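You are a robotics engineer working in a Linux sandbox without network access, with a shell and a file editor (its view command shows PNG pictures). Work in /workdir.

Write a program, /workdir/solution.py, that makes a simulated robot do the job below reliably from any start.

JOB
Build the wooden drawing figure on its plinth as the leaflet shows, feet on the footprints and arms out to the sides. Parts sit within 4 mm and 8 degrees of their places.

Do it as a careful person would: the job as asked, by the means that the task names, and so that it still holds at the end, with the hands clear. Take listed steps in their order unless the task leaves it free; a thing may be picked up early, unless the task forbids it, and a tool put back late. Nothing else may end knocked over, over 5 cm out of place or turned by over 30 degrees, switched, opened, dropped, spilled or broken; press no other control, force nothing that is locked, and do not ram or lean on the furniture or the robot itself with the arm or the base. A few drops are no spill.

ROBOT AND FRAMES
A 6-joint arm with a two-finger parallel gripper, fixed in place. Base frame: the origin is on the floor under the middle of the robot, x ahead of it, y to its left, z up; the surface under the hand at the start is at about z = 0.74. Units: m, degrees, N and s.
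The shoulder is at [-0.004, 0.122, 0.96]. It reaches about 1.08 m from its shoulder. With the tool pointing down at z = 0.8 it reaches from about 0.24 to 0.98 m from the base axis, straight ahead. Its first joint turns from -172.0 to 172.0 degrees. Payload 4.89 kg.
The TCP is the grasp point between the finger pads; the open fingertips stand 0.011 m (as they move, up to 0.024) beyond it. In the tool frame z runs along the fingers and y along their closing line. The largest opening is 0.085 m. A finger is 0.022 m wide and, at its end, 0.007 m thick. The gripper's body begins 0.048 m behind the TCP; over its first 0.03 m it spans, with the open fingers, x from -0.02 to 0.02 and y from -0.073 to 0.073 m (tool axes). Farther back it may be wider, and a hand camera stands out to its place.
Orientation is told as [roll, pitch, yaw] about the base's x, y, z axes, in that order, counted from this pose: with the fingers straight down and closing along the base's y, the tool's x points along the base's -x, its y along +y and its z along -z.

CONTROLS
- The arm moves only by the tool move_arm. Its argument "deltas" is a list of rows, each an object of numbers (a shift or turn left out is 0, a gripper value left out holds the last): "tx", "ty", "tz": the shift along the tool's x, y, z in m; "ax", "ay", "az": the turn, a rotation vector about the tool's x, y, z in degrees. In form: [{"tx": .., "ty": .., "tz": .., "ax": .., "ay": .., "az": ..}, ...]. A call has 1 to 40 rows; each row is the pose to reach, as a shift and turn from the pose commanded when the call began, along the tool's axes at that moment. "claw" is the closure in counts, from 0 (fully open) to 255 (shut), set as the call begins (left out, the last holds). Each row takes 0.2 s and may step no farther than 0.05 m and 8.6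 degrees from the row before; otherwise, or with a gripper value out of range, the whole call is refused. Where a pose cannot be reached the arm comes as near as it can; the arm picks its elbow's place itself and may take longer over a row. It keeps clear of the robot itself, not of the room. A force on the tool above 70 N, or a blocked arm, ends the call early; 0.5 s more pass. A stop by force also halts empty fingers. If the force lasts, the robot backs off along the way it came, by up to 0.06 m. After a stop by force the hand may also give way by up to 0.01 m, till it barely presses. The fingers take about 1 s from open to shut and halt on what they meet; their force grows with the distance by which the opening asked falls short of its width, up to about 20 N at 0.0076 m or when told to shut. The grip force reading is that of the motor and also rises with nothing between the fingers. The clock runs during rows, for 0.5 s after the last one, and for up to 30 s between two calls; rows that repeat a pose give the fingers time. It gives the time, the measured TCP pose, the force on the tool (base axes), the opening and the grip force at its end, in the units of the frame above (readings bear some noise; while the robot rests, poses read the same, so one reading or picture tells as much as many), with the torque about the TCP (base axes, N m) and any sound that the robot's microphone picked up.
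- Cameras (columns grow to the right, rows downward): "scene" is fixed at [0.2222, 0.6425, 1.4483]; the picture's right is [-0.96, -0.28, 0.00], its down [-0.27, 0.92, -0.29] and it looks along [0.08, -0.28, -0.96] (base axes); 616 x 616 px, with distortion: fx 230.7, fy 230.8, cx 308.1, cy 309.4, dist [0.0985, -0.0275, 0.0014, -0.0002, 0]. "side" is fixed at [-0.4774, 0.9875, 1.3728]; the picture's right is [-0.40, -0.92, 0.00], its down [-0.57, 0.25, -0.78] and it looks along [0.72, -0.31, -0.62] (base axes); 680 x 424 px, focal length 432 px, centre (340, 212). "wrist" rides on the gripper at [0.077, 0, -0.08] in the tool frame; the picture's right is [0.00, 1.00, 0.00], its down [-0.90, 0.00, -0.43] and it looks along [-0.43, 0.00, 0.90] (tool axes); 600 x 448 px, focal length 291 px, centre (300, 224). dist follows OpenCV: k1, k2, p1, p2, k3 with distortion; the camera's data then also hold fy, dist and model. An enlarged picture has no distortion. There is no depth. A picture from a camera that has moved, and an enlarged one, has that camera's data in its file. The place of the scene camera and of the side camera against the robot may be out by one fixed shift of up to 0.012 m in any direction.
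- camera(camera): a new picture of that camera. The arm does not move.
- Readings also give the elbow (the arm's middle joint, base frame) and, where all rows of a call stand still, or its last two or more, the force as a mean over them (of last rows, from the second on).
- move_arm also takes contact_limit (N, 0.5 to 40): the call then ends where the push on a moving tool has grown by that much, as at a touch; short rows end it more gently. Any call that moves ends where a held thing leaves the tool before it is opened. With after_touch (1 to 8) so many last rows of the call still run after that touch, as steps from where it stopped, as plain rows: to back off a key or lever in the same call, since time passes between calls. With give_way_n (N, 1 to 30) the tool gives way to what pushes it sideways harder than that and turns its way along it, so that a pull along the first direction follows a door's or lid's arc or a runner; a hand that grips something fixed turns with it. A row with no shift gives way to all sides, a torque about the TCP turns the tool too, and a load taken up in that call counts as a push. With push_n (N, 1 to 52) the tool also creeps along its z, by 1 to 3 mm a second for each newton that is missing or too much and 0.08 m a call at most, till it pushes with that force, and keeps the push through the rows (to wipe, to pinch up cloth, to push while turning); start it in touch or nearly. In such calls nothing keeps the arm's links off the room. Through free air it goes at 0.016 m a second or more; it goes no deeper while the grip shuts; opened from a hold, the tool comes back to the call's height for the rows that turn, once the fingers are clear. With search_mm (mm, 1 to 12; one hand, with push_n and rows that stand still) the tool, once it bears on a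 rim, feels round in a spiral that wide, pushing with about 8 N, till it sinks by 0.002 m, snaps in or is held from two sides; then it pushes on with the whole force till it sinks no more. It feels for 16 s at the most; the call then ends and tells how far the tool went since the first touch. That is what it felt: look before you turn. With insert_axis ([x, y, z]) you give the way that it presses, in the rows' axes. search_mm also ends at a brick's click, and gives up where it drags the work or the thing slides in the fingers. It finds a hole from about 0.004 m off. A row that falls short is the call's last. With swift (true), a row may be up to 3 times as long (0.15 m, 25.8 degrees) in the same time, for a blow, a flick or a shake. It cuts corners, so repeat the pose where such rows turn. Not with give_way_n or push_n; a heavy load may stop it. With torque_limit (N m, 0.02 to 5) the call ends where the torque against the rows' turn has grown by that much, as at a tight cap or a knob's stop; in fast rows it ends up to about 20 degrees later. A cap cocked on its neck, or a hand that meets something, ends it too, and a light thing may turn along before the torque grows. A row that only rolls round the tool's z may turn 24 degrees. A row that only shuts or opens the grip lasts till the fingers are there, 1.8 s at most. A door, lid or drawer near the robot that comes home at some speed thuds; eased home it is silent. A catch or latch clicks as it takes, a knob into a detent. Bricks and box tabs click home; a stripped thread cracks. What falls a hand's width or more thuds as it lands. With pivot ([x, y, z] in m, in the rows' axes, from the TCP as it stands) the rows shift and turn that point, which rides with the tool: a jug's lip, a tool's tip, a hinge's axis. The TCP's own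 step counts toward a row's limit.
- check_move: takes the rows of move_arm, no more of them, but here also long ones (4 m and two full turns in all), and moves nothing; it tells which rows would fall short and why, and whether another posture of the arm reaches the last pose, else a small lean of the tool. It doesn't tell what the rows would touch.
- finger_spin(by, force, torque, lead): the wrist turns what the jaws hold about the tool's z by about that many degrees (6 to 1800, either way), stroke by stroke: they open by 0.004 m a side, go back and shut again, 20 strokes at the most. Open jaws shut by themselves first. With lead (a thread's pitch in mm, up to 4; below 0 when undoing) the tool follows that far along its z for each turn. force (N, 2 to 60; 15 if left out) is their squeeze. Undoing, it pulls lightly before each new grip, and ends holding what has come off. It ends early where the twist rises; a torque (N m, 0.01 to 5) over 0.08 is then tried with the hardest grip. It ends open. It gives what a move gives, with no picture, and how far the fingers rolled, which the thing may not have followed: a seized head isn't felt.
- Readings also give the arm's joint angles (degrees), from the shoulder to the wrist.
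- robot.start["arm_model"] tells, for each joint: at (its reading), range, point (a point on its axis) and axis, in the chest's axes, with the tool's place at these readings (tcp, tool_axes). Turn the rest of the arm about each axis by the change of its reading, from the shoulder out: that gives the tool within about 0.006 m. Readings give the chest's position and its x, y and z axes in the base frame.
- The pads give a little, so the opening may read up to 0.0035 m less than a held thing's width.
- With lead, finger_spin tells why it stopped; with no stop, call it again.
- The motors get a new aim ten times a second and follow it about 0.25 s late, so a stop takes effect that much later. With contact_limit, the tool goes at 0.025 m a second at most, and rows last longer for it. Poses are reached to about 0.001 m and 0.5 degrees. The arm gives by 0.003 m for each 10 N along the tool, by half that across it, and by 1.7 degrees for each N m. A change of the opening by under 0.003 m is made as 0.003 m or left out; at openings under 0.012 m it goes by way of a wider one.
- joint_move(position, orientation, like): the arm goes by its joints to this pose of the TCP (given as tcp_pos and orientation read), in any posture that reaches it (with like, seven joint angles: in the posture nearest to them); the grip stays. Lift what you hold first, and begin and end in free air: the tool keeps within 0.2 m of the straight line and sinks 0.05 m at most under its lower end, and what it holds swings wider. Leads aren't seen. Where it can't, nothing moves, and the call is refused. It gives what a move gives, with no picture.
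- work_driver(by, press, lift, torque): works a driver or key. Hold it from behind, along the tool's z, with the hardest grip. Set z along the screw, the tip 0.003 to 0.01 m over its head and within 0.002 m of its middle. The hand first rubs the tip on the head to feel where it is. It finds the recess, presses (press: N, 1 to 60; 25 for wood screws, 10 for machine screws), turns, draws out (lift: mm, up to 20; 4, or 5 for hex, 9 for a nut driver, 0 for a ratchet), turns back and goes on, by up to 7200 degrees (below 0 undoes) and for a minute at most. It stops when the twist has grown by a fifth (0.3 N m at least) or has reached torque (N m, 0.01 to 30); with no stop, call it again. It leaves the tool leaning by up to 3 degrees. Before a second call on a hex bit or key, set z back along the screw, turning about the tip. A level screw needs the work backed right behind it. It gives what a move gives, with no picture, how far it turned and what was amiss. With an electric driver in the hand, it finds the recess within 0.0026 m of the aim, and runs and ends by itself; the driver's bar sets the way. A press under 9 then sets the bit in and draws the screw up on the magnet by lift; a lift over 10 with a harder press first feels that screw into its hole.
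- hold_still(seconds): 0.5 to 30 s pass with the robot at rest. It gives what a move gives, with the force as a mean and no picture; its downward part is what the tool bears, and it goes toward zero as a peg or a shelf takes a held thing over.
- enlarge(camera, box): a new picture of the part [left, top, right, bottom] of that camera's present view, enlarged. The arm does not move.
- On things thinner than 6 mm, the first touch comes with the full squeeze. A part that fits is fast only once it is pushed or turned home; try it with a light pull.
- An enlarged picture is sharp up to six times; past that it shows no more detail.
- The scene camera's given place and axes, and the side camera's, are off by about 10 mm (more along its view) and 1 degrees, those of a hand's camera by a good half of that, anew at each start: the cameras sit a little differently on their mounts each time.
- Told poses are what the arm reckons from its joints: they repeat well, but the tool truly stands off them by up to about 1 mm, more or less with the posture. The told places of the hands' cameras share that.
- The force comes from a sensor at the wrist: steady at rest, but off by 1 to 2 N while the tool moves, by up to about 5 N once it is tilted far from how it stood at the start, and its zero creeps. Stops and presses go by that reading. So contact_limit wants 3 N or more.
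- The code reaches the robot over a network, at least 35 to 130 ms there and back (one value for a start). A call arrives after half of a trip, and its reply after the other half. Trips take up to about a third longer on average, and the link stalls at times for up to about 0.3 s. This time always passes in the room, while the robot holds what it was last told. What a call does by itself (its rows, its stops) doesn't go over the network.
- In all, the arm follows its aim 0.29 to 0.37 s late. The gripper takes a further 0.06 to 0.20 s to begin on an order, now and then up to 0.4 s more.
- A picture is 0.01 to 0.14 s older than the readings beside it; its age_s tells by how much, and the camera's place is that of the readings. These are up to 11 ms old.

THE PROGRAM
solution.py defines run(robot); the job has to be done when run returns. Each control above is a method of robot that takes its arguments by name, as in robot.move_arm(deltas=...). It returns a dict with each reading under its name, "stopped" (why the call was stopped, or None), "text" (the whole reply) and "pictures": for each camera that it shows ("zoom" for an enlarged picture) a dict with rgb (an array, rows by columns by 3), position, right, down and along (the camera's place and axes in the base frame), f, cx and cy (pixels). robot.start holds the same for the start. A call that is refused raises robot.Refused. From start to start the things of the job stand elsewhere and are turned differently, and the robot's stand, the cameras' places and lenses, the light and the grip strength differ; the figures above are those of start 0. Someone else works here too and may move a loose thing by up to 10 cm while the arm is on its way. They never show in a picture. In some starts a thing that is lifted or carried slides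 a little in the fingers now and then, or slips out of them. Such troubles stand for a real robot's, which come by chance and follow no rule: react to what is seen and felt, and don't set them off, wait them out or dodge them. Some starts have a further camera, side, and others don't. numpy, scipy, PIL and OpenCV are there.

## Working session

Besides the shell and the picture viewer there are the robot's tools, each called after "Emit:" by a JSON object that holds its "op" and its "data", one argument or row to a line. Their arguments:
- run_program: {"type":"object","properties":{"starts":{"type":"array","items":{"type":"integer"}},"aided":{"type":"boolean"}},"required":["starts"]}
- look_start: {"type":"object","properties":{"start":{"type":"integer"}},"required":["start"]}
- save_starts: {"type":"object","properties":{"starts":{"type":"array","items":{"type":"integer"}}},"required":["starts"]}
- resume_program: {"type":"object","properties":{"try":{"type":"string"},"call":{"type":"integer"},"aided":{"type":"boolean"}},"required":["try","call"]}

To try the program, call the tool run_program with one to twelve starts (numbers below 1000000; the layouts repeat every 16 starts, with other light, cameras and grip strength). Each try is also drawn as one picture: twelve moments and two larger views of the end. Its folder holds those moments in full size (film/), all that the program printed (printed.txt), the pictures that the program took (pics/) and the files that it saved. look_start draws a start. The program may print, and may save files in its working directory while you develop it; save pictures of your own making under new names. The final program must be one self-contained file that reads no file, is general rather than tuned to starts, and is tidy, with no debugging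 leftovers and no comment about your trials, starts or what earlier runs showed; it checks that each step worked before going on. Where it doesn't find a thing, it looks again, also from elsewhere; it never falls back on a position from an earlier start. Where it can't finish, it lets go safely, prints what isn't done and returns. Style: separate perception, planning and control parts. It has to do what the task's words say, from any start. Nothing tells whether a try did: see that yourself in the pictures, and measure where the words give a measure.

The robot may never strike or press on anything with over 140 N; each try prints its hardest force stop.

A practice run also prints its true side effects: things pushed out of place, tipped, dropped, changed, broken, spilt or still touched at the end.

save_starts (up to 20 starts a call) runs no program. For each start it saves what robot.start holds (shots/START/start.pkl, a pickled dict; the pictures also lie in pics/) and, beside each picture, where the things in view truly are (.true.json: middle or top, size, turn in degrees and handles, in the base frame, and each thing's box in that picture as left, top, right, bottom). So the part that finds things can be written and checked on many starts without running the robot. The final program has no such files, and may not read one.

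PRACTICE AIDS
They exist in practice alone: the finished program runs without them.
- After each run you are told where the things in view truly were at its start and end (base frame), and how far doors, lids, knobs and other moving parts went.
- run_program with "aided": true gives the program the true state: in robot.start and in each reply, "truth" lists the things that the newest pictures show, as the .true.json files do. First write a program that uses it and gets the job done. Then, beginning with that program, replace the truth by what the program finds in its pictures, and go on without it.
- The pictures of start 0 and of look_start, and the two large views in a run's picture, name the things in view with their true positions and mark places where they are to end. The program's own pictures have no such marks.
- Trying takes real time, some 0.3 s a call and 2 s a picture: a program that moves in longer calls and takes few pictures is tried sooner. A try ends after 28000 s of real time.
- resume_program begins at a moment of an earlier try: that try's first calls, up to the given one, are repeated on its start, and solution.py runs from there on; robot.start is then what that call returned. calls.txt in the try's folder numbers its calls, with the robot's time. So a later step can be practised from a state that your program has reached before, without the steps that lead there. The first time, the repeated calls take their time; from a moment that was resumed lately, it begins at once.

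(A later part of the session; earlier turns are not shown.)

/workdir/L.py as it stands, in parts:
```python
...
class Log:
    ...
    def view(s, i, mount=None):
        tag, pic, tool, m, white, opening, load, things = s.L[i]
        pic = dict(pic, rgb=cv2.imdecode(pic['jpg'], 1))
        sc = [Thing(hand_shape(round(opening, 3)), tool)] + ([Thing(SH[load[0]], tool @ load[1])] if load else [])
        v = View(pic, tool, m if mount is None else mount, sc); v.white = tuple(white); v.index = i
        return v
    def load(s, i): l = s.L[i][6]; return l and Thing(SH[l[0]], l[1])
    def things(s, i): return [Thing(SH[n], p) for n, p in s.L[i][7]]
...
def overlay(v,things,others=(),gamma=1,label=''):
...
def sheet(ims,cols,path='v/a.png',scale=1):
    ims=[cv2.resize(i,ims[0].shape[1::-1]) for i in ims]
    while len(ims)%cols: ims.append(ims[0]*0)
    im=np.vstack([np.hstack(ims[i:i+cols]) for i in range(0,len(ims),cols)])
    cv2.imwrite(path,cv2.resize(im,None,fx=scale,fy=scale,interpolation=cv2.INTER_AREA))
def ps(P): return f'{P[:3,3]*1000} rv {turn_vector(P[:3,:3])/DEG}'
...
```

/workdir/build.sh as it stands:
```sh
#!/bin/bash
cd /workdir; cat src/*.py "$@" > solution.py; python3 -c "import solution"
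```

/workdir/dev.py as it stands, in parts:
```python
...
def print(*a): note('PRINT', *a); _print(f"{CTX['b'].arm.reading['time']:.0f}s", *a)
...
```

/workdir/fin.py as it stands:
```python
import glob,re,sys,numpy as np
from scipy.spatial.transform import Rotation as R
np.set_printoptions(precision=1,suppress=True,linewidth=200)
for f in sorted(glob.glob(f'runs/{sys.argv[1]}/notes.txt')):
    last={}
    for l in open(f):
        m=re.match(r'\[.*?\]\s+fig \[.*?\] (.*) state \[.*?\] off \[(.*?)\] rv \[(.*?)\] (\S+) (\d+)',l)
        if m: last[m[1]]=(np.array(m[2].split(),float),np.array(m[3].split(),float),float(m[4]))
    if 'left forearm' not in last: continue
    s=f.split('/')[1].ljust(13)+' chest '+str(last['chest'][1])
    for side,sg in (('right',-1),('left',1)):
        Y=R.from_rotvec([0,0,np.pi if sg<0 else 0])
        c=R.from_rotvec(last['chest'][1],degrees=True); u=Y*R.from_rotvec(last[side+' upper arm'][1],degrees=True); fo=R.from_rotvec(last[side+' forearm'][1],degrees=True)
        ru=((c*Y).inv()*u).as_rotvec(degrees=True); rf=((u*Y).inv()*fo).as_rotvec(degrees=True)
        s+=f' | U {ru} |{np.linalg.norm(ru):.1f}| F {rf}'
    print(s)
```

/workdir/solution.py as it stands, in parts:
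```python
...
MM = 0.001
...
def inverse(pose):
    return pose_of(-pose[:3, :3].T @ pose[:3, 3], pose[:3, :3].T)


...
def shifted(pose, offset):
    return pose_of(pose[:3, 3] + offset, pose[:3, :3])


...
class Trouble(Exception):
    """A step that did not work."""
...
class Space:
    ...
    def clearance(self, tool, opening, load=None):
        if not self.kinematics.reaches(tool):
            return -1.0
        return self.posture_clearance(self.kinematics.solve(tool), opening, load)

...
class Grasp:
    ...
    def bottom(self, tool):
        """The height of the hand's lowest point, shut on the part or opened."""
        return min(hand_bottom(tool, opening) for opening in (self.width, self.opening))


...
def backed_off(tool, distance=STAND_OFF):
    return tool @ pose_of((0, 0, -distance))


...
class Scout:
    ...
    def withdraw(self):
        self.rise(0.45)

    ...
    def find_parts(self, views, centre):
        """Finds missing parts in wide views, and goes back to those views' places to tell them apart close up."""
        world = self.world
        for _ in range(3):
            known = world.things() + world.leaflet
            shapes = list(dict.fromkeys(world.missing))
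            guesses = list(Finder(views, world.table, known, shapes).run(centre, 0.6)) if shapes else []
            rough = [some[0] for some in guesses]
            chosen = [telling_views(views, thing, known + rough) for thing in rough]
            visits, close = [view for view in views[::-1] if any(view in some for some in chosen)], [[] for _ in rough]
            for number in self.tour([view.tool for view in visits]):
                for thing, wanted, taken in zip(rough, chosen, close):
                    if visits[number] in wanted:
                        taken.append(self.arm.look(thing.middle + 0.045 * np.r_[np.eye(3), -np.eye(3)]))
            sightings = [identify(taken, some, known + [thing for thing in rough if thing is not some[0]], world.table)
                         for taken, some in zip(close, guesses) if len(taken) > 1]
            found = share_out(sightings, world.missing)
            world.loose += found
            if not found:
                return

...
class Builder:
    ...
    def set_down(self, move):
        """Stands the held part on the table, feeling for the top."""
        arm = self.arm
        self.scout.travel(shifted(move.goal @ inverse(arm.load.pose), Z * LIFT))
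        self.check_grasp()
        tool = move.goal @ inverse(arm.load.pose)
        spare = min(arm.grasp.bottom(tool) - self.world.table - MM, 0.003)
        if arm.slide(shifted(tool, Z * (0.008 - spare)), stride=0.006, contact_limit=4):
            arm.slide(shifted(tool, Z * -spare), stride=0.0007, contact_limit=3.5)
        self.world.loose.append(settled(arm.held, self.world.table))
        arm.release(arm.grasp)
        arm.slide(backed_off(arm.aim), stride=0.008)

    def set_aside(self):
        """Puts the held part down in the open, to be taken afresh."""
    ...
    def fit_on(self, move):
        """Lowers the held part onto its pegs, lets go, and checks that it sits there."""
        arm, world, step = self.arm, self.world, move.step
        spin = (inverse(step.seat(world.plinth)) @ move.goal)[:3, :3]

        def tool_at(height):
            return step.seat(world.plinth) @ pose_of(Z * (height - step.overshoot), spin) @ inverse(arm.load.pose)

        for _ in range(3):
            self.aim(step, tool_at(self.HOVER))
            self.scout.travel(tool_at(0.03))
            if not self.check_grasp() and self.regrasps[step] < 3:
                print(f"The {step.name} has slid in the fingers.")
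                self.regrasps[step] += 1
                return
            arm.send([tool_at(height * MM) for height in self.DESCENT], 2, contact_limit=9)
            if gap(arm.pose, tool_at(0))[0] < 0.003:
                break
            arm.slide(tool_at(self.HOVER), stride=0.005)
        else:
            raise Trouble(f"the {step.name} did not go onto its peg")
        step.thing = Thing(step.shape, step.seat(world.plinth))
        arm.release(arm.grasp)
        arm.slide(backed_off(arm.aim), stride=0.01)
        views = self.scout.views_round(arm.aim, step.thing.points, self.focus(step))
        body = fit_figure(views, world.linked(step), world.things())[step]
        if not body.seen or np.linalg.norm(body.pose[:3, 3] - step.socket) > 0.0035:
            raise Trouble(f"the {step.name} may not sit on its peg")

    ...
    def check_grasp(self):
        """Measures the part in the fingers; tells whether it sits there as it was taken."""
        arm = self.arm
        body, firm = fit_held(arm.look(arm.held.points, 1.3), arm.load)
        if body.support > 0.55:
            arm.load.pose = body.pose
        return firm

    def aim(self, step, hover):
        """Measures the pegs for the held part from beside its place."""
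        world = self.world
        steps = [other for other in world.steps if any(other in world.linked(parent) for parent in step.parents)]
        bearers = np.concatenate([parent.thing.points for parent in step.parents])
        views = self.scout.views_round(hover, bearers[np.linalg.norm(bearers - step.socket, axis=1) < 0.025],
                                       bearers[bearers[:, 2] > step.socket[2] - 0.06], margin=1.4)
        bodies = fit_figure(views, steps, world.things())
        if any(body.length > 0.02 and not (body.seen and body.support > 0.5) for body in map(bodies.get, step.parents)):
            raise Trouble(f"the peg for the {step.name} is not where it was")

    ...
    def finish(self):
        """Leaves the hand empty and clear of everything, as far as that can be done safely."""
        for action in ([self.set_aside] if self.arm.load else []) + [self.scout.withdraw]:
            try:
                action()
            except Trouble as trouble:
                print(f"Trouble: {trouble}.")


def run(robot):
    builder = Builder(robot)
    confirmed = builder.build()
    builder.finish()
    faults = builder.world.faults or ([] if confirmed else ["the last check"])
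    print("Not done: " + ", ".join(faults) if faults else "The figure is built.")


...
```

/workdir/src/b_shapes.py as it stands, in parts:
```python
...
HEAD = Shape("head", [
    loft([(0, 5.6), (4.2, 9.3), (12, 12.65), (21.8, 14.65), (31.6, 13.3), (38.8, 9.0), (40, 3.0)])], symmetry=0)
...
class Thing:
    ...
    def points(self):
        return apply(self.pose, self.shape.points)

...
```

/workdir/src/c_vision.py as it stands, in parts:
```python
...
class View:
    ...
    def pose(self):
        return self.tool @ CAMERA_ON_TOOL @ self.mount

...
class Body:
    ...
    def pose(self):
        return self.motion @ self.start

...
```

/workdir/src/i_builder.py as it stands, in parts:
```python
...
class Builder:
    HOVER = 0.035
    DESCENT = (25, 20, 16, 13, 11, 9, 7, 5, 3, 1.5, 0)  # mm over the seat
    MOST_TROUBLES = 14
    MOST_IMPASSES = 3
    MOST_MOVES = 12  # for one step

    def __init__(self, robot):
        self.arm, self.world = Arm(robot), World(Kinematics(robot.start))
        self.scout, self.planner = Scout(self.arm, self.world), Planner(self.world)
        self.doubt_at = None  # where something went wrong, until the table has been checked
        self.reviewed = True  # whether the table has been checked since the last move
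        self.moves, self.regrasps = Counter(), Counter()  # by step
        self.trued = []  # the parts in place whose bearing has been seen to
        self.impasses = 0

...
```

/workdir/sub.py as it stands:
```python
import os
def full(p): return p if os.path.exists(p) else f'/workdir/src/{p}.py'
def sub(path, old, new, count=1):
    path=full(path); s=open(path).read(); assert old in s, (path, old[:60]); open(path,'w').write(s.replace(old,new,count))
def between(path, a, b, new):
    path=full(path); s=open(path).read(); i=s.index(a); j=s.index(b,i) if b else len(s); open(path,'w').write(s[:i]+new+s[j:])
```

```bash
cd /workdir && cat > q.py <<'E'
from L import *
g=Log('038_start151')
ims=[]
for i,j in ((213,219),(215,219),(218,219),(219,219),(220,219),(264,269),(266,269),(268,269),(269,269)):
    v=g.view(i); T=g.things(j); h=[t for t in T if t.shape is HEAD]
    ims.append(overlay(v,h,label=i))
    print(i,ps(h[0].pose),h[0].pose[2,:3],h[0].points[:,2].min())
sheet(ims,3,scale=.7)
E
python3 q.py; sed -n 160,192p runs/038_start151/notes.txt | cut -c1-170
```

```text
213 [183.62 847.74 753.87] rv [ -30.5 -102.2 -117.1] [0.51 0.85 0.13] 0.742092749088066
215 [183.62 847.74 753.87] rv [ -30.5 -102.2 -117.1] [0.51 0.85 0.13] 0.742092749088066
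218 [183.62 847.74 753.87] rv [ -30.5 -102.2 -117.1] [0.51 0.85 0.13] 0.742092749088066
219 [183.62 847.74 753.87] rv [ -30.5 -102.2 -117.1] [0.51 0.85 0.13] 0.742092749088066
220 [183.62 847.74 753.87] rv [ -30.5 -102.2 -117.1] [0.51 0.85 0.13] 0.742092749088066
264 [163.64 799.43 750.71] rv [ 54.97 -59.62 -26.04] [0.52 0.84 0.17] 0.7400175107694043
266 [163.64 799.43 750.71] rv [ 54.97 -59.62 -26.04] [0.52 0.84 0.17] 0.7400175107694043
268 [163.64 799.43 750.71] rv [ 54.97 -59.62 -26.04] [0.52 0.84 0.17] 0.7400175107694043
269 [163.64 799.43 750.71] rv [ 54.97 -59.62 -26.04] [0.52 0.84 0.17] 0.7400175107694043
[860|219] found []
[860|219] ===== stage head [0.18 0.87 0.76] cost 8.16 lean 30 -> 30 w 0.04 to [0.11 0.8  0.75]
[870|221]   locate [219, 220] head [-0.46 -2.71 -0.21] [ -0.   -11.1   -1.02] 0.6 0.64
[870|221] PRINT Trouble: the part can't be taken as planned.
[870|221] REVIEW [0.24 0.81 0.82]
[888|225]   fig [222, 223, 224] chest state [-0.37  0.01  0.45] off [0.89 0.82 0.62] rv [-0.05 -0.65 -0.04] 0.78 1172
[888|225] search [0.2  0.64 0.74]
[912|232] found []
[912|232]   TIGHT [38.  8.] 7.8 [264.52 816.59 797.7 ]
[966|232] REVIEW [0.11 0.91 0.75]
[984|236]   fig [233, 234, 235] chest state [ 0.18 -0.11  0.12] off [1.09 0.86 0.28] rv [-0.15 -0.66 -0.07] 0.65 936
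[984|236]   fig [233, 234, 235] head state [0. 0. 0.] off [0.32 1.04 0.28] rv [-0.15 -0.66 -0.03] 0.11 330
[994|239]   fig [236, 237, 238] chest state [ 0.17  0.03 -0.04] off [1.19 1.   0.12] rv [-0.13 -0.58 -0.08] 0.8 1171
[994|239] search [0.2  0.64 0.74]
[1031|249] ident [246, 247, 248] [0.14 0.87] head~:0.47
[1031|249] found ['head~']
[1031|249] found []
[1078|249] REVIEW [0.14 0.75 0.76]
[1095|253]   fig [250, 251, 252] chest state [ 0.18 -0.05 -0.06] off [1.35 1.09 0.11] rv [ 0.05 -0.51 -0.03] 0.77 950
[1095|253]   fig [250, 251, 252] head state [0. 0. 0.] off [0.76 1.04 0.1 ] rv [ 0.05 -0.51  0.04] 0.09 331
[1105|256]   fig [253, 254, 255] chest state [-0.13  0.15 -0.41] off [ 1.16  1.1  -0.24] rv [-0.09 -0.51 -0.03] 0.87 1172
[1105|256] search [0.2  0.64 0.74]
[1143|269] ident [264, 266, 268] [0.14 0.79] head~:0.44
[1143|269] ident [263, 265, 267] [-0.29  1.  ] head~:0.11
[1143|269] found ['head~']
[1143|269] found []
[1143|269] ===== stage head [0.15 0.79 0.75] cost 5.61 lean 45 -> 35 w 0.0293 to [0.1  0.78 0.74]
[1160|271]   locate [269, 270] head [ 2.68 -0.25  2.1 ] [ 0.    0.75 -0.54] 0.75 0.84
[1168|272]   locate [269, 270, 271] head [0.02 0.18 0.05] [ 0.   -0.05 -0.55] 0.8 0.95
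[1173|272]   grip True 0.0284 0.0293 F [ 0.31 -1.08  1.66]
[1188|273]   held 272 [-0.12  0.24 -0.15] rv [ 0.46 -0.05 -0.  ] 0.67 82
[1194|273]   STOP stopped in row 13: the force on the tool changed by as much  [] 0.0284 [ 87.8 787.2 777.4] [-0.8 -1.4  3.9]
[1194|273]   release F [-0.8 -1.4  3.9]
```

View /workdir/v/a.png

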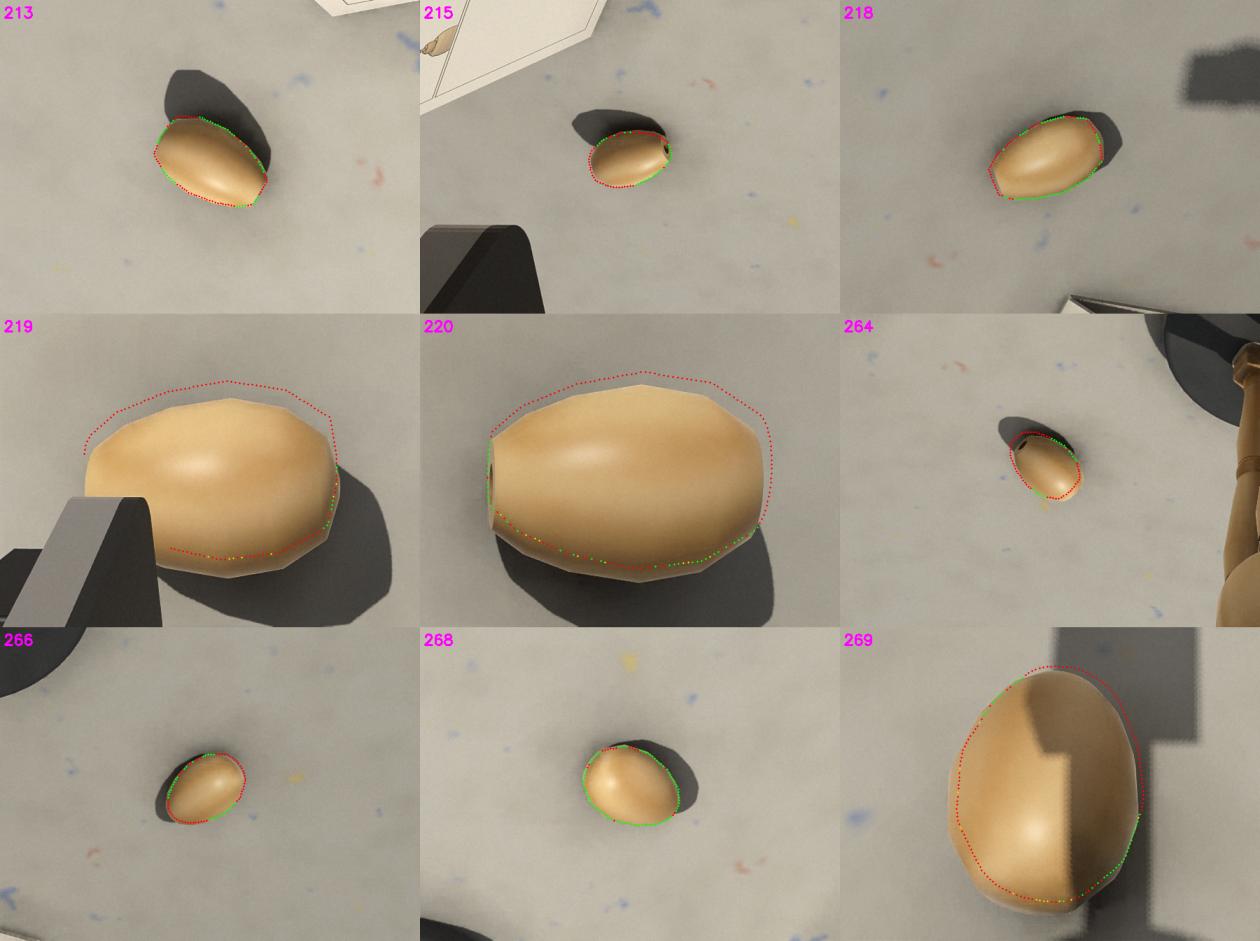

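```bash
cd /workdir && python3 - <<'E'
from sub import *
sub('i_builder','''        self.check_grasp()
        tool = move.goal @ inverse(arm.load.pose)
        spare = min(arm.grasp.bottom(tool) - self.world.table - MM, 0.003)
''','''        firm = self.check_grasp()
        tool = move.goal @ inverse(arm.load.pose)
        spare = min(arm.grasp.bottom(tool) - self.world.table - MM, 0.003)
        if not (firm or self.has_room(shifted(tool, Z * (0.003 - spare)))):
            raise Trouble(f"the {arm.load.shape.name} has slid too far to be put down here")
''')
sub('i_builder','''            if not self.check_grasp() and self.regrasps[step] < 3:
''','''            if not self.check_grasp() and (self.regrasps[step] < 3 or not self.has_room(tool_at(0))):
''')
sub('i_builder','''    def aim(self, step, hover):
''','''    def has_room(self, tool):
        """Whether the hand can let go at this pose and back off from it."""
        space = self.world.space()
        return all(space.clearance(pose, self.arm.grasp.opening) > 0 for pose in (tool, backed_off(tool)))

    def aim(self, step, hover):
''')
between('i_builder','''        for action in ([self.set_aside]''','''

def run(robot)''','''        for _ in range(3):
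            try:
                if self.arm.load:
                    self.set_aside()
                self.scout.withdraw()
                return
            except Trouble as trouble:
                print(f"Trouble: {trouble}.")
''')
E
./build.sh && awk 'length>120' solution.py; tail -25 solution.py; sed -n 80,99p runs/038_start151/notes.txt | cut -c1-190
```

```text
        """Checks the finished figure."""
        self.scout.check_figure()
        for step in self.world.steps[1:]:
            if not step.thing:
                raise Trouble(f"the {step.name} is not in its place")
            self.true_up(step)

    def finish(self):
        """Leaves the hand empty and clear of everything, as far as that can be done safely."""
        for _ in range(3):
            try:
                if self.arm.load:
                    self.set_aside()
                self.scout.withdraw()
                return
            except Trouble as trouble:
                print(f"Trouble: {trouble}.")


def run(robot):
    builder = Builder(robot)
    confirmed = builder.build()
    builder.finish()
    faults = builder.world.faults or ([] if confirmed else ["the last check"])
    print("Not done: " + ", ".join(faults) if faults else "The figure is built.")
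[455|137] found []
[455|137] ===== right shin [0.26 0.54 0.79] cost 0.01 lean 0 -> 0 w 0.0183 to [0.2  0.66 0.78]
[467|139]   locate [137, 138] shin [ 1.54 -0.53 -0.77] [-0.14 -0.11 -0.  ] 0.77 0.9
[471|140]   locate [137, 138, 139] shin [-0.02  0.19 -0.05] [-0.01  0.    0.  ] 0.8 0.9
[476|140]   grip True 0.018 0.0183 F [-0.13 -0.41  0.43]
[491|142]   fig [140, 141] right foot state [-0.69 -0.78  0.72] off [ 0.51 -1.15  0.72] rv [ 0.02 -0.03  0.73] 0.69 411
[493|143]   held 142 [ 0.04  0.25 -0.14] rv [-0.19  0.33 -0.  ] 0.8 128
[496|143]   INSERT err [0.19 0.52 0.18] dF tool [-0.04 -0.03 -0.25]
[496|143]   release F [ 0.15 -0.56  0.04]
[505|145]   fig [143, 144] right shin state [-0.4   0.02 -0.43] off [ 0.2  -1.42  0.29] rv [-0.19 -0.3   0.  ] 0.85 329
[505|145] ===== stage shin [0.12 0.68 0.75] cost 6.47 lean 20 -> 66 w 0.016800000000000002 to [0.08 0.78 0.74]
[514|147]   locate [145, 146] shin [ 0.9  -0.91  1.51] [-0.   -0.9  -1.03] 0.83 0.91
[518|149]   locate [145, 146, 148] shin [ 0.16 -0.16  0.19] [-0.    0.32  0.05] 0.7 0.99
[524|149]   grip True 0.0168 0.0168 F [ 1.05 -0.69  0.32]
[532|150]   SLID 149 [ 0.16 -1.1   2.2 ] rv [-13.42   3.42   0.42] 0.94 112
[539|150]   STOP stopped in row 14: the force on the tool changed by as much  [] 0.0168 [ 97.  787.8 803.2] [-0.32 -0.27  1.26]
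[539|150]   release F [-0.32 -0.27  1.26]
[543|150] ===== left shin [0.08 0.78 0.77] cost 0.05 lean 0 -> 0 w 0.0183 to [0.22 0.64 0.79]
[543|150]   TIGHT [-11.  26.] -10.6 [141.05 795.11 831.07]
[554|152]   locate [150, 151] shin [0.6  0.76 0.3 ] [-0.12 -0.19 -0.  ] 0.62 0.88
```

```bash
cd /workdir && python3 - <<'E'
from sub import *
sub('i_builder','''    MOST_MOVES = 12  # for one step
''','''    MOST_MOVES = 12  # for one step
    SETBACKS = (Trouble, ValueError, RuntimeError)  # the last two are what fits raise when pictures show too little
''')
sub('i_builder','except Trouble as trouble:','except self.SETBACKS as trouble:',2)
E
grep -n "SETBACKS\|except" src/*.py; ./build.sh dev.py
```

```text
src/f_plan.py:178:        except NoWay:
src/g_arm.py:40:        except self.robot.Refused as refusal:
src/h_scout.py:23:                except NoWay:
src/i_builder.py:11:    SETBACKS = (Trouble, ValueError, RuntimeError)  # the last two are what fits raise when pictures show too little
src/i_builder.py:29:            except self.SETBACKS as trouble:
src/i_builder.py:72:        except Trouble:
src/i_builder.py:232:            except self.SETBACKS as trouble:
```

Emit:
{"op": "run_program", "data": {
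  "starts": [157,158,159,182,188]
}}

```text
start 157: the program ran to its end; ended at 804 s after 429 calls; force stops 0; side effects: none; picture: runs/039_start157/film.png
truly, at the start (base frame, m): wooden foot middle [0.049, 0.926, 0.757], turned 109.0 degrees; wooden foot middle [0.054, 0.802, 0.757], turned -94.0 degrees; wooden shin middle [0.417, 0.53, 0.775], turned -51.0 degrees; wooden shin middle [0.214, 0.589, 0.775], turned -155.0 degrees; wooden thigh middle [0.136, 0.891, 0.779], turned -137.0 degrees; wooden thigh middle [0.459, 0.569, 0.779], turned 110.0 degrees; wooden pelvis middle [0.29, 0.885, 0.767], turned -152.0 degrees; wooden chest middle [0.095, 0.697, 0.779], turned -33.0 degrees; wooden head middle [0.016, 0.745, 0.76], turned 36.0 degrees; wooden upper arm middle [0.213, 0.942, 0.753], turned 122.0 degrees; wooden upper arm middle [0.292, 0.523, 0.753], turned -35.0 degrees; wooden forearm middle [0.382, 0.65, 0.787], turned -37.0 degrees; wooden forearm middle [0.46, 0.667, 0.787], turned -37.0 degrees; peg board middle [0.379, 0.69, 0.751], turned -37.0 degrees; figure plinth middle [0.201, 0.781, 0.755], turned -45.0 degrees
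truly, at the end (base frame, m): wooden foot middle [0.211, 0.769, 0.777], turned -44.0 degrees; wooden foot middle [0.19, 0.79, 0.777], turned -45.0 degrees; wooden shin middle [0.196, 0.797, 0.818], turned -125.0 degrees; wooden shin middle [0.218, 0.777, 0.818], turned -152.0 degrees; wooden thigh middle [0.218, 0.777, 0.882], turned 58.0 degrees; wooden thigh middle [0.196, 0.798, 0.882], turned 65.0 degrees; wooden pelvis middle [0.207, 0.787, 0.938], turned -43.0 degrees; wooden chest middle [0.207, 0.787, 0.993], turned 135.0 degrees; wooden head middle [0.207, 0.787, 1.042], turned -38.0 degrees; wooden upper arm middle [0.251, 0.743, 1.002], turned -45.0 degrees; wooden upper arm middle [0.163, 0.83, 1.002], turned 135.0 degrees; wooden forearm middle [0.272, 0.722, 1.036], turned -44.0 degrees; wooden forearm middle [0.142, 0.851, 1.036], turned -44.0 degrees
804s The figure is built.

start 158: the program ran to its end; ended at 930 s after 494 calls; force stops 0; side effects: none; picture: runs/039_start158/film.png
truly, at the start (base frame, m): wooden foot middle [0.179, 0.417, 0.757], turned -6.0 degrees; wooden foot middle [0.285, 0.71, 0.757], turned 3.0 degrees; wooden shin middle [0.519, 0.428, 0.775], turned 159.0 degrees; wooden shin middle [0.327, 0.329, 0.775], turned 139.0 degrees; wooden thigh middle [0.191, 0.783, 0.779], turned -174.0 degrees; wooden thigh middle [0.502, 0.551, 0.779], turned -113.0 degrees; wooden pelvis middle [0.053, 0.726, 0.767], turned 55.0 degrees; wooden chest middle [-0.072, 0.764, 0.779], turned -145.0 degrees; wooden head middle [0.154, 0.856, 0.76], turned -143.0 degrees; wooden upper arm middle [0.062, 0.589, 0.753], turned -105.0 degrees; wooden upper arm middle [0.336, 0.645, 0.753], turned 140.0 degrees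; wooden forearm middle [0.354, 0.45, 0.787], turned -43.0 degrees; wooden forearm middle [0.434, 0.457, 0.787], turned -43.0 degrees; peg board middle [0.356, 0.489, 0.751], turned -43.0 degrees
truly, at the end (base frame, m): wooden foot middle [0.189, 0.649, 0.777], turned -45.0 degrees; wooden foot middle [0.211, 0.628, 0.777], turned -45.0 degrees; wooden shin middle [0.197, 0.656, 0.818], turned 68.0 degrees; wooden shin middle [0.218, 0.635, 0.818], turned 170.0 degrees; wooden thigh middle [0.218, 0.635, 0.882], turned 155.0 degrees; wooden thigh middle [0.197, 0.656, 0.882], turned -158.0 degrees; wooden pelvis middle [0.207, 0.646, 0.938], turned -43.0 degrees; wooden chest middle [0.207, 0.646, 0.993], turned -45.0 degrees; wooden head middle [0.207, 0.646, 1.042], turned -128.0 degrees; wooden upper arm middle [0.164, 0.691, 1.002], turned 134.0 degrees; wooden upper arm middle [0.25, 0.602, 1.002], turned -46.0 degrees; wooden forearm middle [0.271, 0.581, 1.037], turned 136.0 degrees; wooden forearm middle [0.143, 0.713, 1.036], turned -46.0 degrees; figure plinth middle [0.201, 0.64, 0.755], turned -45.0 degrees; peg board middle [0.356, 0.489, 0.751], turned -43.0 degrees
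244s The left foot has slid in the fingers.
628s Trouble: the upper arm is not where it was.
930s The figure is built.

start 159: the program ran to its end; ended at 788 s after 439 calls; force stops 0; side effects: none; picture: runs/039_start159/film.png
truly, at the start (base frame, m): wooden foot middle [0.442, 0.569, 0.757], turned -58.0 degrees; wooden foot middle [0.421, 0.354, 0.757], turned 148.0 degrees; wooden shin middle [0.694, 0.11, 0.775], turned -178.0 degrees; wooden shin middle [0.537, 0.005, 0.775], turned 83.0 degrees; wooden thigh middle [0.716, 0.29, 0.779], turned 68.0 degrees; wooden thigh middle [0.703, 0.159, 0.779], turned -9.0 degrees; wooden pelvis middle [0.711, 0.41, 0.767], turned 19.0 degrees; wooden chest middle [0.573, 0.492, 0.779], turned -142.0 degrees; wooden head middle [0.614, 0.073, 0.772], turned -78.0 degrees; wooden upper arm middle [0.411, 0.121, 0.753], turned 124.0 degrees; wooden upper arm middle [0.506, 0.153, 0.753], turned -148.0 degrees; wooden forearm middle [0.594, 0.118, 0.787], turned -90.0 degrees; wooden forearm middle [0.654, 0.065, 0.787], turned -90.0 degrees; figure plinth middle [0.595, 0.36, 0.755], turned -90.0 degrees; peg board middle [0.624, 0.144, 0.751], turned -90.0 degrees
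truly, at the end (base frame, m): wooden foot middle [0.593, 0.375, 0.777], turned -90.0 degrees; wooden foot middle [0.592, 0.345, 0.777], turned -90.0 degrees; wooden shin middle [0.603, 0.345, 0.818], turned 46.0 degrees; wooden shin middle [0.603, 0.375, 0.818], turned 160.0 degrees; wooden thigh middle [0.603, 0.375, 0.882], turned -171.0 degrees; wooden thigh middle [0.603, 0.345, 0.882], turned -55.0 degrees; wooden pelvis middle [0.603, 0.36, 0.938], turned 88.0 degrees; wooden chest middle [0.604, 0.36, 0.993], turned 90.0 degrees; wooden head middle [0.603, 0.36, 1.042], turned -137.0 degrees; wooden upper arm middle [0.604, 0.421, 1.002], turned 89.0 degrees; wooden upper arm middle [0.604, 0.298, 1.002], turned -90.0 degrees; wooden forearm middle [0.604, 0.451, 1.036], turned -90.0 degrees; wooden forearm middle [0.604, 0.268, 1.036], turned 91.0 degrees; peg board middle [0.624, 0.144, 0.751], turned -90.0 degrees; figure plinth middle [0.595, 0.36, 0.755], turned -90.0 degrees
618s Trouble: the left upper arm may not sit on its peg.
788s The figure is built.

start 182: the program ran to its end; ended at 1874 s after 971 calls; force stops 0; side effects: none; picture: runs/039_start182/film.png
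truly, at the start (base frame, m): wooden foot middle [0.175, 0.869, 0.757], turned 42.0 degrees; wooden foot middle [0.092, 0.672, 0.757], turned 81.0 degrees; wooden shin middle [0.259, 0.63, 0.749], turned 103.0 degrees; wooden shin middle [0.547, 0.561, 0.775], turned 149.0 degrees; wooden thigh middle [0.113, 0.753, 0.779], turned -121.0 degrees; wooden thigh middle [0.43, 0.742, 0.751], turned -47.0 degrees; wooden pelvis middle [0.216, 0.552, 0.767], turned -47.0 degrees; wooden chest middle [0.112, 0.961, 0.779], turned -66.0 degrees; wooden head middle [0.294, 0.502, 0.76], turned 140.0 degrees; wooden upper arm middle [0.221, 0.912, 0.753], turned 160.0 degrees; wooden upper arm middle [0.366, 0.438, 0.753], turned -165.0 degrees; wooden forearm middle [0.411, 0.603, 0.787], turned -35.0 degrees; wooden forearm middle [0.489, 0.622, 0.787], turned -35.0 degrees; figure plinth middle [0.237, 0.746, 0.755], turned -45.0 degrees; peg board middle [0.407, 0.642, 0.751], turned -35.0 degrees
truly, at the end (base frame, m): wooden foot middle [0.225, 0.755, 0.777], turned -45.0 degrees; wooden foot middle [0.246, 0.734, 0.777], turned -45.0 degrees; wooden shin middle [0.253, 0.741, 0.818], turned -153.0 degrees; wooden shin middle [0.232, 0.762, 0.818], turned -79.0 degrees; wooden thigh middle [0.231, 0.762, 0.882], turned 74.0 degrees; wooden thigh middle [0.253, 0.741, 0.882], turned 69.0 degrees; wooden pelvis middle [0.241, 0.752, 0.938], turned 136.0 degrees; wooden chest middle [0.242, 0.751, 0.993], turned 138.0 degrees; wooden head middle [0.242, 0.751, 1.042], turned -143.0 degrees; wooden upper arm middle [0.287, 0.71, 1.002], turned -43.0 degrees; wooden upper arm middle [0.197, 0.794, 1.002], turned 134.0 degrees; wooden forearm middle [0.175, 0.815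, 1.036], turned -45.0 degrees; wooden forearm middle [0.31, 0.689, 1.036], turned 135.0 degrees
461s Trouble: the thigh slipped out of the fingers.
786s The right upper arm has slid in the fingers.
795s Trouble: the upper arm slipped out of the fingers.
910s Trouble: the right upper arm may not sit on its peg.
1107s Trouble: the upper arm slipped out of the fingers.
1108s Trouble: the arm was stopped on its way (stopped in row 1: the held thing left the tool; the commanded pose is now the measured one).
1191s Trouble: the upper arm is not where it was.
1279s Trouble: the upper arm is not where it was.
1399s Trouble: the upper arm is not where it was.
1682s The left upper arm has slid in the fingers.
1874s The figure is built.

start 188: the program ran to its end; ended at 757 s after 411 calls; force stops 0; side effects: none; picture: runs/039_start188/film.png
truly, at the start (base frame, m): wooden foot middle [0.31, 0.936, 0.757], turned 74.0 degrees; wooden foot middle [0.235, 0.971, 0.757], turned 81.0 degrees; wooden shin middle [0.221, 0.679, 0.775], turned 99.0 degrees; wooden shin middle [0.306, 0.75, 0.787], turned 177.0 degrees; wooden thigh middle [0.442, 0.81, 0.779], turned 16.0 degrees; wooden thigh middle [0.526, 0.623, 0.779], turned 137.0 degrees; wooden pelvis middle [-0.002, 0.8, 0.767], turned 64.0 degrees; wooden chest middle [0.021, 0.983, 0.779], turned 112.0 degrees; wooden head middle [0.083, 0.767, 0.76], turned 130.0 degrees; wooden upper arm middle [0.087, 0.848, 0.753], turned 112.0 degrees; wooden upper arm middle [0.298, 0.554, 0.753], turned 35.0 degrees; wooden forearm middle [0.388, 0.644, 0.787], turned -38.0 degrees; wooden forearm middle [0.467, 0.658, 0.787], turned -38.0 degrees
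truly, at the end (base frame, m): wooden foot middle [0.225, 0.826, 0.777], turned -45.0 degrees; wooden foot middle [0.246, 0.804, 0.777], turned -45.0 degrees; wooden shin middle [0.253, 0.811, 0.818], turned -142.0 degrees; wooden shin middle [0.232, 0.833, 0.818], turned -48.0 degrees; wooden thigh middle [0.253, 0.811, 0.882], turned -179.0 degrees; wooden thigh middle [0.232, 0.833, 0.882], turned -88.0 degrees; wooden pelvis middle [0.243, 0.822, 0.938], turned -46.0 degrees; wooden chest middle [0.243, 0.823, 0.993], turned 135.0 degrees; wooden head middle [0.243, 0.822, 1.042], turned 100.0 degrees; wooden upper arm middle [0.199, 0.866, 1.002], turned 135.0 degrees; wooden upper arm middle [0.287, 0.779, 1.002], turned -43.0 degrees; wooden forearm middle [0.177, 0.888, 1.036], turned -45.0 degrees; wooden forearm middle [0.308, 0.759, 1.036], turned -45.0 degrees
757s The figure is built.
```

```bash
cd /workdir; python3 fin.py '039*'; grep -n "" runs/039_start182/notes.txt | awk -F'[][|]' '$2>755 && $2<1640' | grep -v "search\|found \[\]\|release\|fig .* head\|REVIEW" | cut -c1-175 | sed 's/  */ /g'
```

```text
039_start157  chest [-0.  -0.7 -0.9] | U [-2.6  5.6  0.2] |6.2| F [-2.  -0.2 -3.7] | U [-1.2  7.8  2.6] |8.3| F [ 1.7 -0.7  1.9]
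039_start158  chest [ 0.3 -0.  -0.2] | U [-0.1  6.4 -1.1] |6.5| F [ 0.  -0.2 -1.8] | U [0.7 5.8 0. ] |5.9| F [-0.8  0.2  1.5]
039_start159  chest [-0.2  0.1 -0.3] | U [-0.7  5.6 -0.8] |5.7| F [-0.3 -0.7 -0.8] | U [2.1 6.1 1. ] |6.6| F [-1.8  0.4  1.7]
039_start182  chest [0.1 0.  3. ] | U [-0.7  6.4 -4.3] |7.7| F [ 0.3 -0.1 -2.1] | U [-0.2  6.1 -0.7] |6.1| F [0.5 0.2 2. ]
039_start188  chest [ 0.3 -0.2 -0.2] | U [-0.2  5.9 -0.2] |5.9| F [-0.1 -0.3 -3.1] | U [0.6 6.4 2.3] |6.8| F [-0.4  0.1  0.7]
146:[756|185] locate [183, 184] upper arm [ 0.62 -0.06 0.07] [-0.04 -0.19 -0.29] 0.91 0.91
147:[760|187] locate [183, 184, 186] upper arm [-0.01 -0.09 -0.04] [-0. -0. 0.05] 0.88 0.96
148:[764|187] grip True 0.016 0.0161 F [0.25 0.2 0.65]
149:[783|189] fig [187, 188] chest state [0.18 0. 0.74] off [0.14 0.12 0.68] rv [ 0.22 -0.08 -0.42] 0.83 308
151:[786|190] SLID 189 [ 0.08 -0.63 -0.07] rv [-15.69 -0.78 -0.71] 0.92 128
152:[786|190] PRINT The right upper arm has slid in the fingers.
153:[795|190] STOP stopped in row 30: the held thing left the tool; the command [] 0.0 [ 62. 802.3 796.7] [0.03 0.51 0.67]
154:[795|190] PRINT Trouble: the upper arm slipped out of the fingers.
156:[816|195] fig [192, 193, 194] chest state [ 0.34 -0.02 0.16] off [0.4 0.35 0.09] rv [-0.01 -0.08 -0.52] 0.89 782
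158:[816|195] fig [192, 193, 194] right upper arm state [0. 0. 0.] off [-0.35 -0.68 0.04] rv [ 0.01 0.08 -0.09] 0.08 599
159:[829|198] fig [195, 196, 197] chest state [-0.31 -0.05 0.39] off [0.21 0.1 0.33] rv [-0.02 -0.06 -0.43] 0.86 946
162:[862|208] ident [205, 206, 207] [0.15 0.8 ] upper arm:0.74
163:[862|208] found ['upper arm']
165:[862|208] ===== right upper arm [0.36 0.52 0.75] cost 0.40 lean 0 -> 0 w 0.016100000000000003 to [0.22 0.78 0.99]
166:[869|210] locate [208, 209] upper arm [-0.42 0.26 0.16] [-0.03 -0.21 2.01] 0.89 0.92
167:[872|211] locate [208, 209, 210] upper arm [-0.04 -0.01 0.01] [-0. -0.01 -0.01] 0.91 0.96
168:[878|211] grip True 0.0156 0.0161 F [0.26 0.39 0.77]
169:[895|213] fig [211, 212] chest state [ 0.39 -0.22 0.21] off [0.64 0.21 0.15] rv [ 0.12 -0.04 -0.37] 0.81 311
171:[898|214] held 213 [-0.1 -0.36 -0.14] rv [ 0.14 -0.16 -0.13] 0.68 134
172:[902|214] INSERT err [0.18 0.06 0.29] dF tool [ 0.56 -0.49 -1.76]
174:[904|214] STOP None ['heard: thud'] 0.0296 [ 199.4 794.6 1016.2] [0.08 0.18 0.87]
175:[910|216] fig [214, 215] chest state [-1.35 0.27 0.7 ] off [-0.5 -0.55 0.64] rv [ 0.21 -0.36 3.19] 0.92 162
177:[910|216] fig [214, 215] right upper arm state [0. 0. 0.] off [0.67 2.69 0.41] rv [-0.21 0.36 3.57] 0.08 432
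178:[910|216] PRINT Trouble: the right upper arm may not sit on its peg.
180:[931|221] fig [218, 219, 220] chest state [-0.02 0.12 0.35] off [-0.6 -0.48 0.29] rv [ 0.01 -0.09 2.88] 0.85 778
182:[931|221] fig [218, 219, 220] right upper arm state [0. 0. 0.] off [0.61 2.3 0.23] rv [-0.01 0.09 3.26] 0.08 601
183:[944|224] fig [221, 222, 223] chest state [ 0.07 -0.19 0.45] off [-0.41 -0.56 0.38] rv [ 0. -0.09 2.94] 0.82 946
186:[978|234] ident [231, 232, 233] [0.09 0.89] upper arm:0.44
187:[978|234] found ['upper arm']
189:[978|234] ===== stage upper arm [0.15 0.8 0.75] cost 5.47 lean 38 -> 38 w 0.016100000000000003 to [0.07 0.79 0.74]
190:[988|236] locate [234, 235] upper arm [0.82 0.06 0.51] [ 0.02 0.11 -0.15] 0.93 0.94
191:[993|237] locate [234, 235, 236] upper arm [ 0.01 0.07 -0.04] [0. 0. 0.01] 0.89 0.92
192:[998|237] grip True 0.0151 0.0161 F [0.2 1.14 0.17]
193:[1006|238] held 237 [-0.07 0.1 0.08] rv [ 0.05 0.02 -0.31] 0.86 151
194:[1012|238] STOP stopped in row 12: the force on the tool changed by as much [] 0.0151 [ 60.8 754.8 768.4] [-1.6 0.6 1.7]
196:[1016|238] ===== right upper arm [0.06 0.76 0.75] cost 0.39 lean 0 -> 0 w 0.016100000000000003 to [0.21 0.78 0.99]
197:[1020|240] locate [238, 239] upper arm [-0.19 -0.05 0.37] [-0.04 -0.18 -0.23] 0.95 0.97
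198:[1024|242] locate [238, 239, 241] upper arm [-0.01 0.04 -0.07] [ 0. -0.01 0.05] 0.94 0.9
199:[1029|242] grip True 0.0156 0.0161 F [0.28 0.04 0.85]
200:[1046|244] fig [242, 243] chest state [0.16 0.52 0.6 ] off [-0.67 -0.08 0.54] rv [ 0.3 -0.12 2.99] 0.84 316
202:[1049|245] held 244 [-0.06 -0.08 -0.31] rv [ 0.08 -0.34 -0.13] 0.88 143
203:[1053|245] INSERT err [-0.6 -0.01 0.48] dF tool [-0.25 0.29 -0.85]
205:[1061|247] fig [245, 246] chest state [-0.03 -0.64 1.1 ] off [-0.24 -0.55 1.04] rv [-0.04 -3.03 2.8 ] 0.88 176
207:[1061|247] fig [245, 246] right upper arm state [ 0.24 -0.13 0.06] off [ 1.85 2.25 -0.84] rv [-1.74 8.25 0.07] 0.81 428
208:[1061|247] ===== stage upper arm [0.09 0.89 0.75] cost 5.66 lean 30 -> 29 w 0.0692 to [0.04 0.81 0.74]
209:[1071|249] OTHERWISE [247, 248] upper arm [-0.04 0.95 0.31]
210:[1071|249] ===== stage upper arm [0.09 0.89 0.75] cost 5.96 lean 38 -> 13 w 0.0692 to [0.08 0.79 0.74]
211:[1083|251] locate [249, 250] upper arm [ 0.21 -0.14 0.21] [-1.13 0.02 -0.63] 0.91 0.96
212:[1087|253] locate [249, 250, 252] upper arm [ 0.03 -0.05 0.03] [-0.03 0.2 0.11] 0.94 0.99
213:[1092|253] grip True 0.0692 0.0692 F [-1.22 1.62 0.98]
214:[1101|254] SLID 253 [-0.87 0.35 1.03] rv [-0.14 4.76 -0.34] 0.76 197
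215:[1107|254] STOP stopped in row 14: the held thing left the tool; the command [] 0.036 [ 53.8 795.7 765.2] [-1.62 0.73 2.59]
216:[1107|254] PRINT Trouble: the upper arm slipped out of the fingers.
218:[1107|254] TIGHT [ 6. 38.] 5.9 [ 54.14 798.59 768.89]
219:[1108|254] STOP stopped in row 1: the held thing left the tool; the commande [] 0.0168 [ 55.2 796.5 766.6] [-0.4 0.5 1. ]
220:[1108|254] PRINT Trouble: the arm was stopped on its way (stopped in row 1: the held thing left the tool; the commanded pose is now the measured one).
222:[1108|254] TIGHT [ 6. 38.] 6.2 [ 55.54 799.37 770.32]
223:[1114|254] STOP None ['heard: thud, thud'] 0.0852 [ 55.8 795.6 1149.9] [0.28 0.25 0.73]
224:[1130|259] fig [256, 257, 258] chest state [0.02 0.31 0.83] off [-0.44 -0.32 0.77] rv [-0.13 -2.97 2.86] 0.85 627
226:[1130|259] fig [256, 257, 258] right upper arm state [ 0.3 0.07 -0.16] off [ 2.12 1.82 -1.3 ] rv [-1.51 8.53 0.04] 0.7 583
227:[1130|259] fig [256, 257, 258] left upper arm state [0. 0. 0.] off [-2.46 1.52 2.58] rv [-0.06 -2.97 0.06] 0.1 592
228:[1142|262] fig [259, 260, 261] chest state [-0.27 -0.11 0.91] off [-0.56 -0.59 0.85] rv [-0.27 -2.98 2.93] 0.88 785
230:[1142|262] fig [259, 260, 261] right upper arm state [ 0.28 -0.09 0.15] off [ 2.14 2.18 -0.92] rv [-1.58 8.47 0.07] 0.7 596
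232:[1180|272] ident [269, 270, 271] [-0.06 0.57] upper arm:0.39
233:[1180|272] found ['upper arm']
235:[1180|272] ===== left upper arm [-0.06 0.57 0.75] cost 0.95 lean 0 -> 3 w 0.016100000000000003 to [0.27 0.73 0.99]
236:[1188|274] locate [272, 273] upper arm [-0.19 -0.15 0.28] [ 0. -0.06 0.35] 0.59 0.64
237:[1191|275] locate [272, 273, 274] upper arm [-0.07 0.02 0.01] [ 0. -0. -0.03] 0.57 0.64
238:[1191|275] PRINT Trouble: the upper arm is not where it was.
240:[1213|280] fig [277, 278, 279] chest state [0.23 0.11 0.63] off [-0.47 -0.35 0.57] rv [-0.22 -3.01 2.89] 0.86 623
242:[1213|280] fig [277, 278, 279] right upper arm state [ 0.21 -0.02 -0.1 ] off [ 2.17 1.94 -1.47] rv [-1.48 8.41 -0.02] 0.72 587
243:[1213|280] fig [277, 278, 279] left upper arm state [0. 0. 0.] off [-2.53 1.56 2.4 ] rv [-0.14 -3.02 -0.04] 0.08 595
244:[1225|283] fig [280, 281, 282] chest state [-0.27 -0.33 0.97] off [-0.43 -0.77 0.91] rv [-0.3 -3. 2.94] 0.89 785
246:[1225|283] fig [280, 281, 282] right upper arm state [ 0.31 -0.04 0.15] off [ 2.04 2.28 -0.87] rv [-1.53 8.53 0.01] 0.74 596
248:[1262|293] ident [290, 291, 292] [-0.06 0.57] upper arm~:0.40
249:[1262|293] found ['upper arm~']
251:[1262|293] ===== stage upper arm [-0.06 0.57 0.75] cost 4.55 lean 6 -> 6 w 0.016100000000000003 to [0.08 0.78 0.75]
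252:[1279|295] locate [293, 294] upper arm [ 0.18 -0.08 -0.4 ] [ 1.32 3.08 -1.07] 0.56 0.64
253:[1279|295] PRINT Trouble: the upper arm is not where it was.
255:[1307|300] fig [297, 298, 299] chest state [0.47 0.11 0.81] off [-0.18 -0.35 0.75] rv [-0.14 -3.22 2.73] 0.82 623
257:[1307|300] fig [297, 298, 299] right upper arm state [ 0.27 0.11 -0.06] off [ 2.06 1.76 -1.39] rv [-1.24 8.63 0.17] 0.71 587
258:[1307|300] fig [297, 298, 299] left upper arm state [0. 0. 0.] off [-2.37 1.4 2.71] rv [-0.06 -3.22 -0.21] 0.08 597
259:[1320|303] fig [300, 301, 302] chest state [-0.27 0.06 0.59] off [-0.41 -0.5 0.52] rv [-0.31 -2.99 2.91] 0.85 785
261:[1320|303] fig [300, 301, 302] right upper arm state [0.21 0.06 0.14] off [ 2.16 2. -1.26] rv [-1.43 8.54 0.04] 0.69 597
265:[1386|321] ident [318, 319, 320] [-0.06 0.57] upper arm~:0.43
266:[1386|321] found ['upper arm~']
268:[1386|321] ===== stage upper arm [-0.06 0.57 0.75] cost 3.84 lean 2 -> 30 w 0.0692 to [0.24 0.59 0.75]
269:[1399|323] locate [321, 322] upper arm [-0.23 -0.1 -0.12] [-1.44 3.21 -0.59] 0.54 0.56
270:[1399|323] PRINT Trouble: the upper arm is not where it was.
272:[1423|328] fig [325, 326, 327] chest state [-0.12 -0.01 0.75] off [-0.48 -0.6 0.69] rv [-0.14 -3.04 2.71] 0.84 617
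274:[1423|328] fig [325, 326, 327] right upper arm state [ 0.23 -0.11 -0.14] off [ 2.12 2.18 -1.41] rv [-1.58 8.41 -0.07] 0.72 585
275:[1423|328] fig [325, 326, 327] left upper arm state [0. 0. 0.] off [-2.55 1.15 2.55] rv [-0.06 -3.04 -0.2 ] 0.08 605
276:[1436|331] fig [328, 329, 330] chest state [0.02 0.01 1.09] off [-0.48 -0.58 1.03] rv [-0.2 -3.01 2.95] 0.88 782
278:[1436|331] fig [328, 329, 330] right upper arm state [ 0.4 -0.04 0.1 ] off [ 2.02 2.09 -0.81] rv [-1.65 8.69 -0.02] 0.7 595
280:[1473|341] ident [338, 339, 340] [-0.06 0.57] upper arm~:0.37
281:[1473|341] found ['upper arm~']
283:[1499|341] STOP stopped in row 6: the force on the tool changed by as much a [] 0.0 [-82.2 539.3 765.1] [-0.7 0. 1.2]
285:[1522|346] fig [343, 344, 345] chest state [-0. 0.06 0.75] off [-0.52 -0.54 0.69] rv [-0.13 -2.9 2.59] 0.81 617
287:[1522|346] fig [343, 344, 345] right upper arm state [ 0.31 0.06 -0.12] off [ 2.15 1.87 -1.3 ] rv [-1.51 8.56 0.19] 0.72 588
288:[1522|346] fig [343, 344, 345] left upper arm state [0. 0. 0.] off [-2.49 1.13 2.46] rv [-0.06 -2.91 -0.36] 0.08 605
289:[1535|349] fig [346, 347, 348] chest state [ 0.26 -0.08 0.96] off [-0.29 -0.41 0.9 ] rv [-0.21 -2.97 2.95] 0.88 784
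291:[1535|349] fig [346, 347, 348] right upper arm state [ 0.36 -0.1 0.19] off [ 1.8 2. -0.82] rv [-1.47 8.77 -0.01] 0.7 598
293:[1572|359] ident [356, 357, 358] [-0.06 0.58] upper arm~:0.50
294:[1572|359] found ['upper arm~']
296:[1572|359] ===== stage upper arm [-0.06 0.58 0.75] cost 6.11 lean 8 -> 8 w 0.016100000000000003 to [0.09 0.81 0.75]
297:[1581|361] locate [359, 360] upper arm [ 0.24 -0.13 0.12] [ 3.49 1.29 -0.07] 0.61 0.78
298:[1585|362] locate [359, 360, 361] upper arm [-0.15 0.05 0.04] [ 0.15 -0.25 -0.01] 0.59 0.64
299:[1590|362] grip True 0.0156 0.0161 F [0.42 0.71 1.27]
300:[1596|363] SLID 362 [-0.06 0.41 -0.15] rv [-0.25 -0.1 -0.61] 0.49 123
301:[1601|363] STOP stopped in row 10: the force on the tool changed by as much [] 0.0156 [ 62. 801.7 770.4] [-0.1 0.9 1.5]
303:[1605|363] ===== stage upper arm [0.06 0.8 0.75] cost 11.52 lean 38 -> 45 w 0.0692 to [0.05 0.86 0.75]
304:[1612|365] locate [363, 364] upper arm [ 1.03 -7.12 0.33] [-5.21 0.64 -3.14] 0.87 0.95
305:[1616|367] locate [363, 364, 366] upper arm [0.02 0.04 0.12] [ 0.01 -0.09 -0.01] 0.76 0.73
306:[1621|367] grip True 0.0695 0.0692 F [-1.86 1.35 1.28]
307:[1630|368] held 367 [-0.16 0.22 0.1 ] rv [-0.03 -0.01 -0.16] 0.85 204
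```

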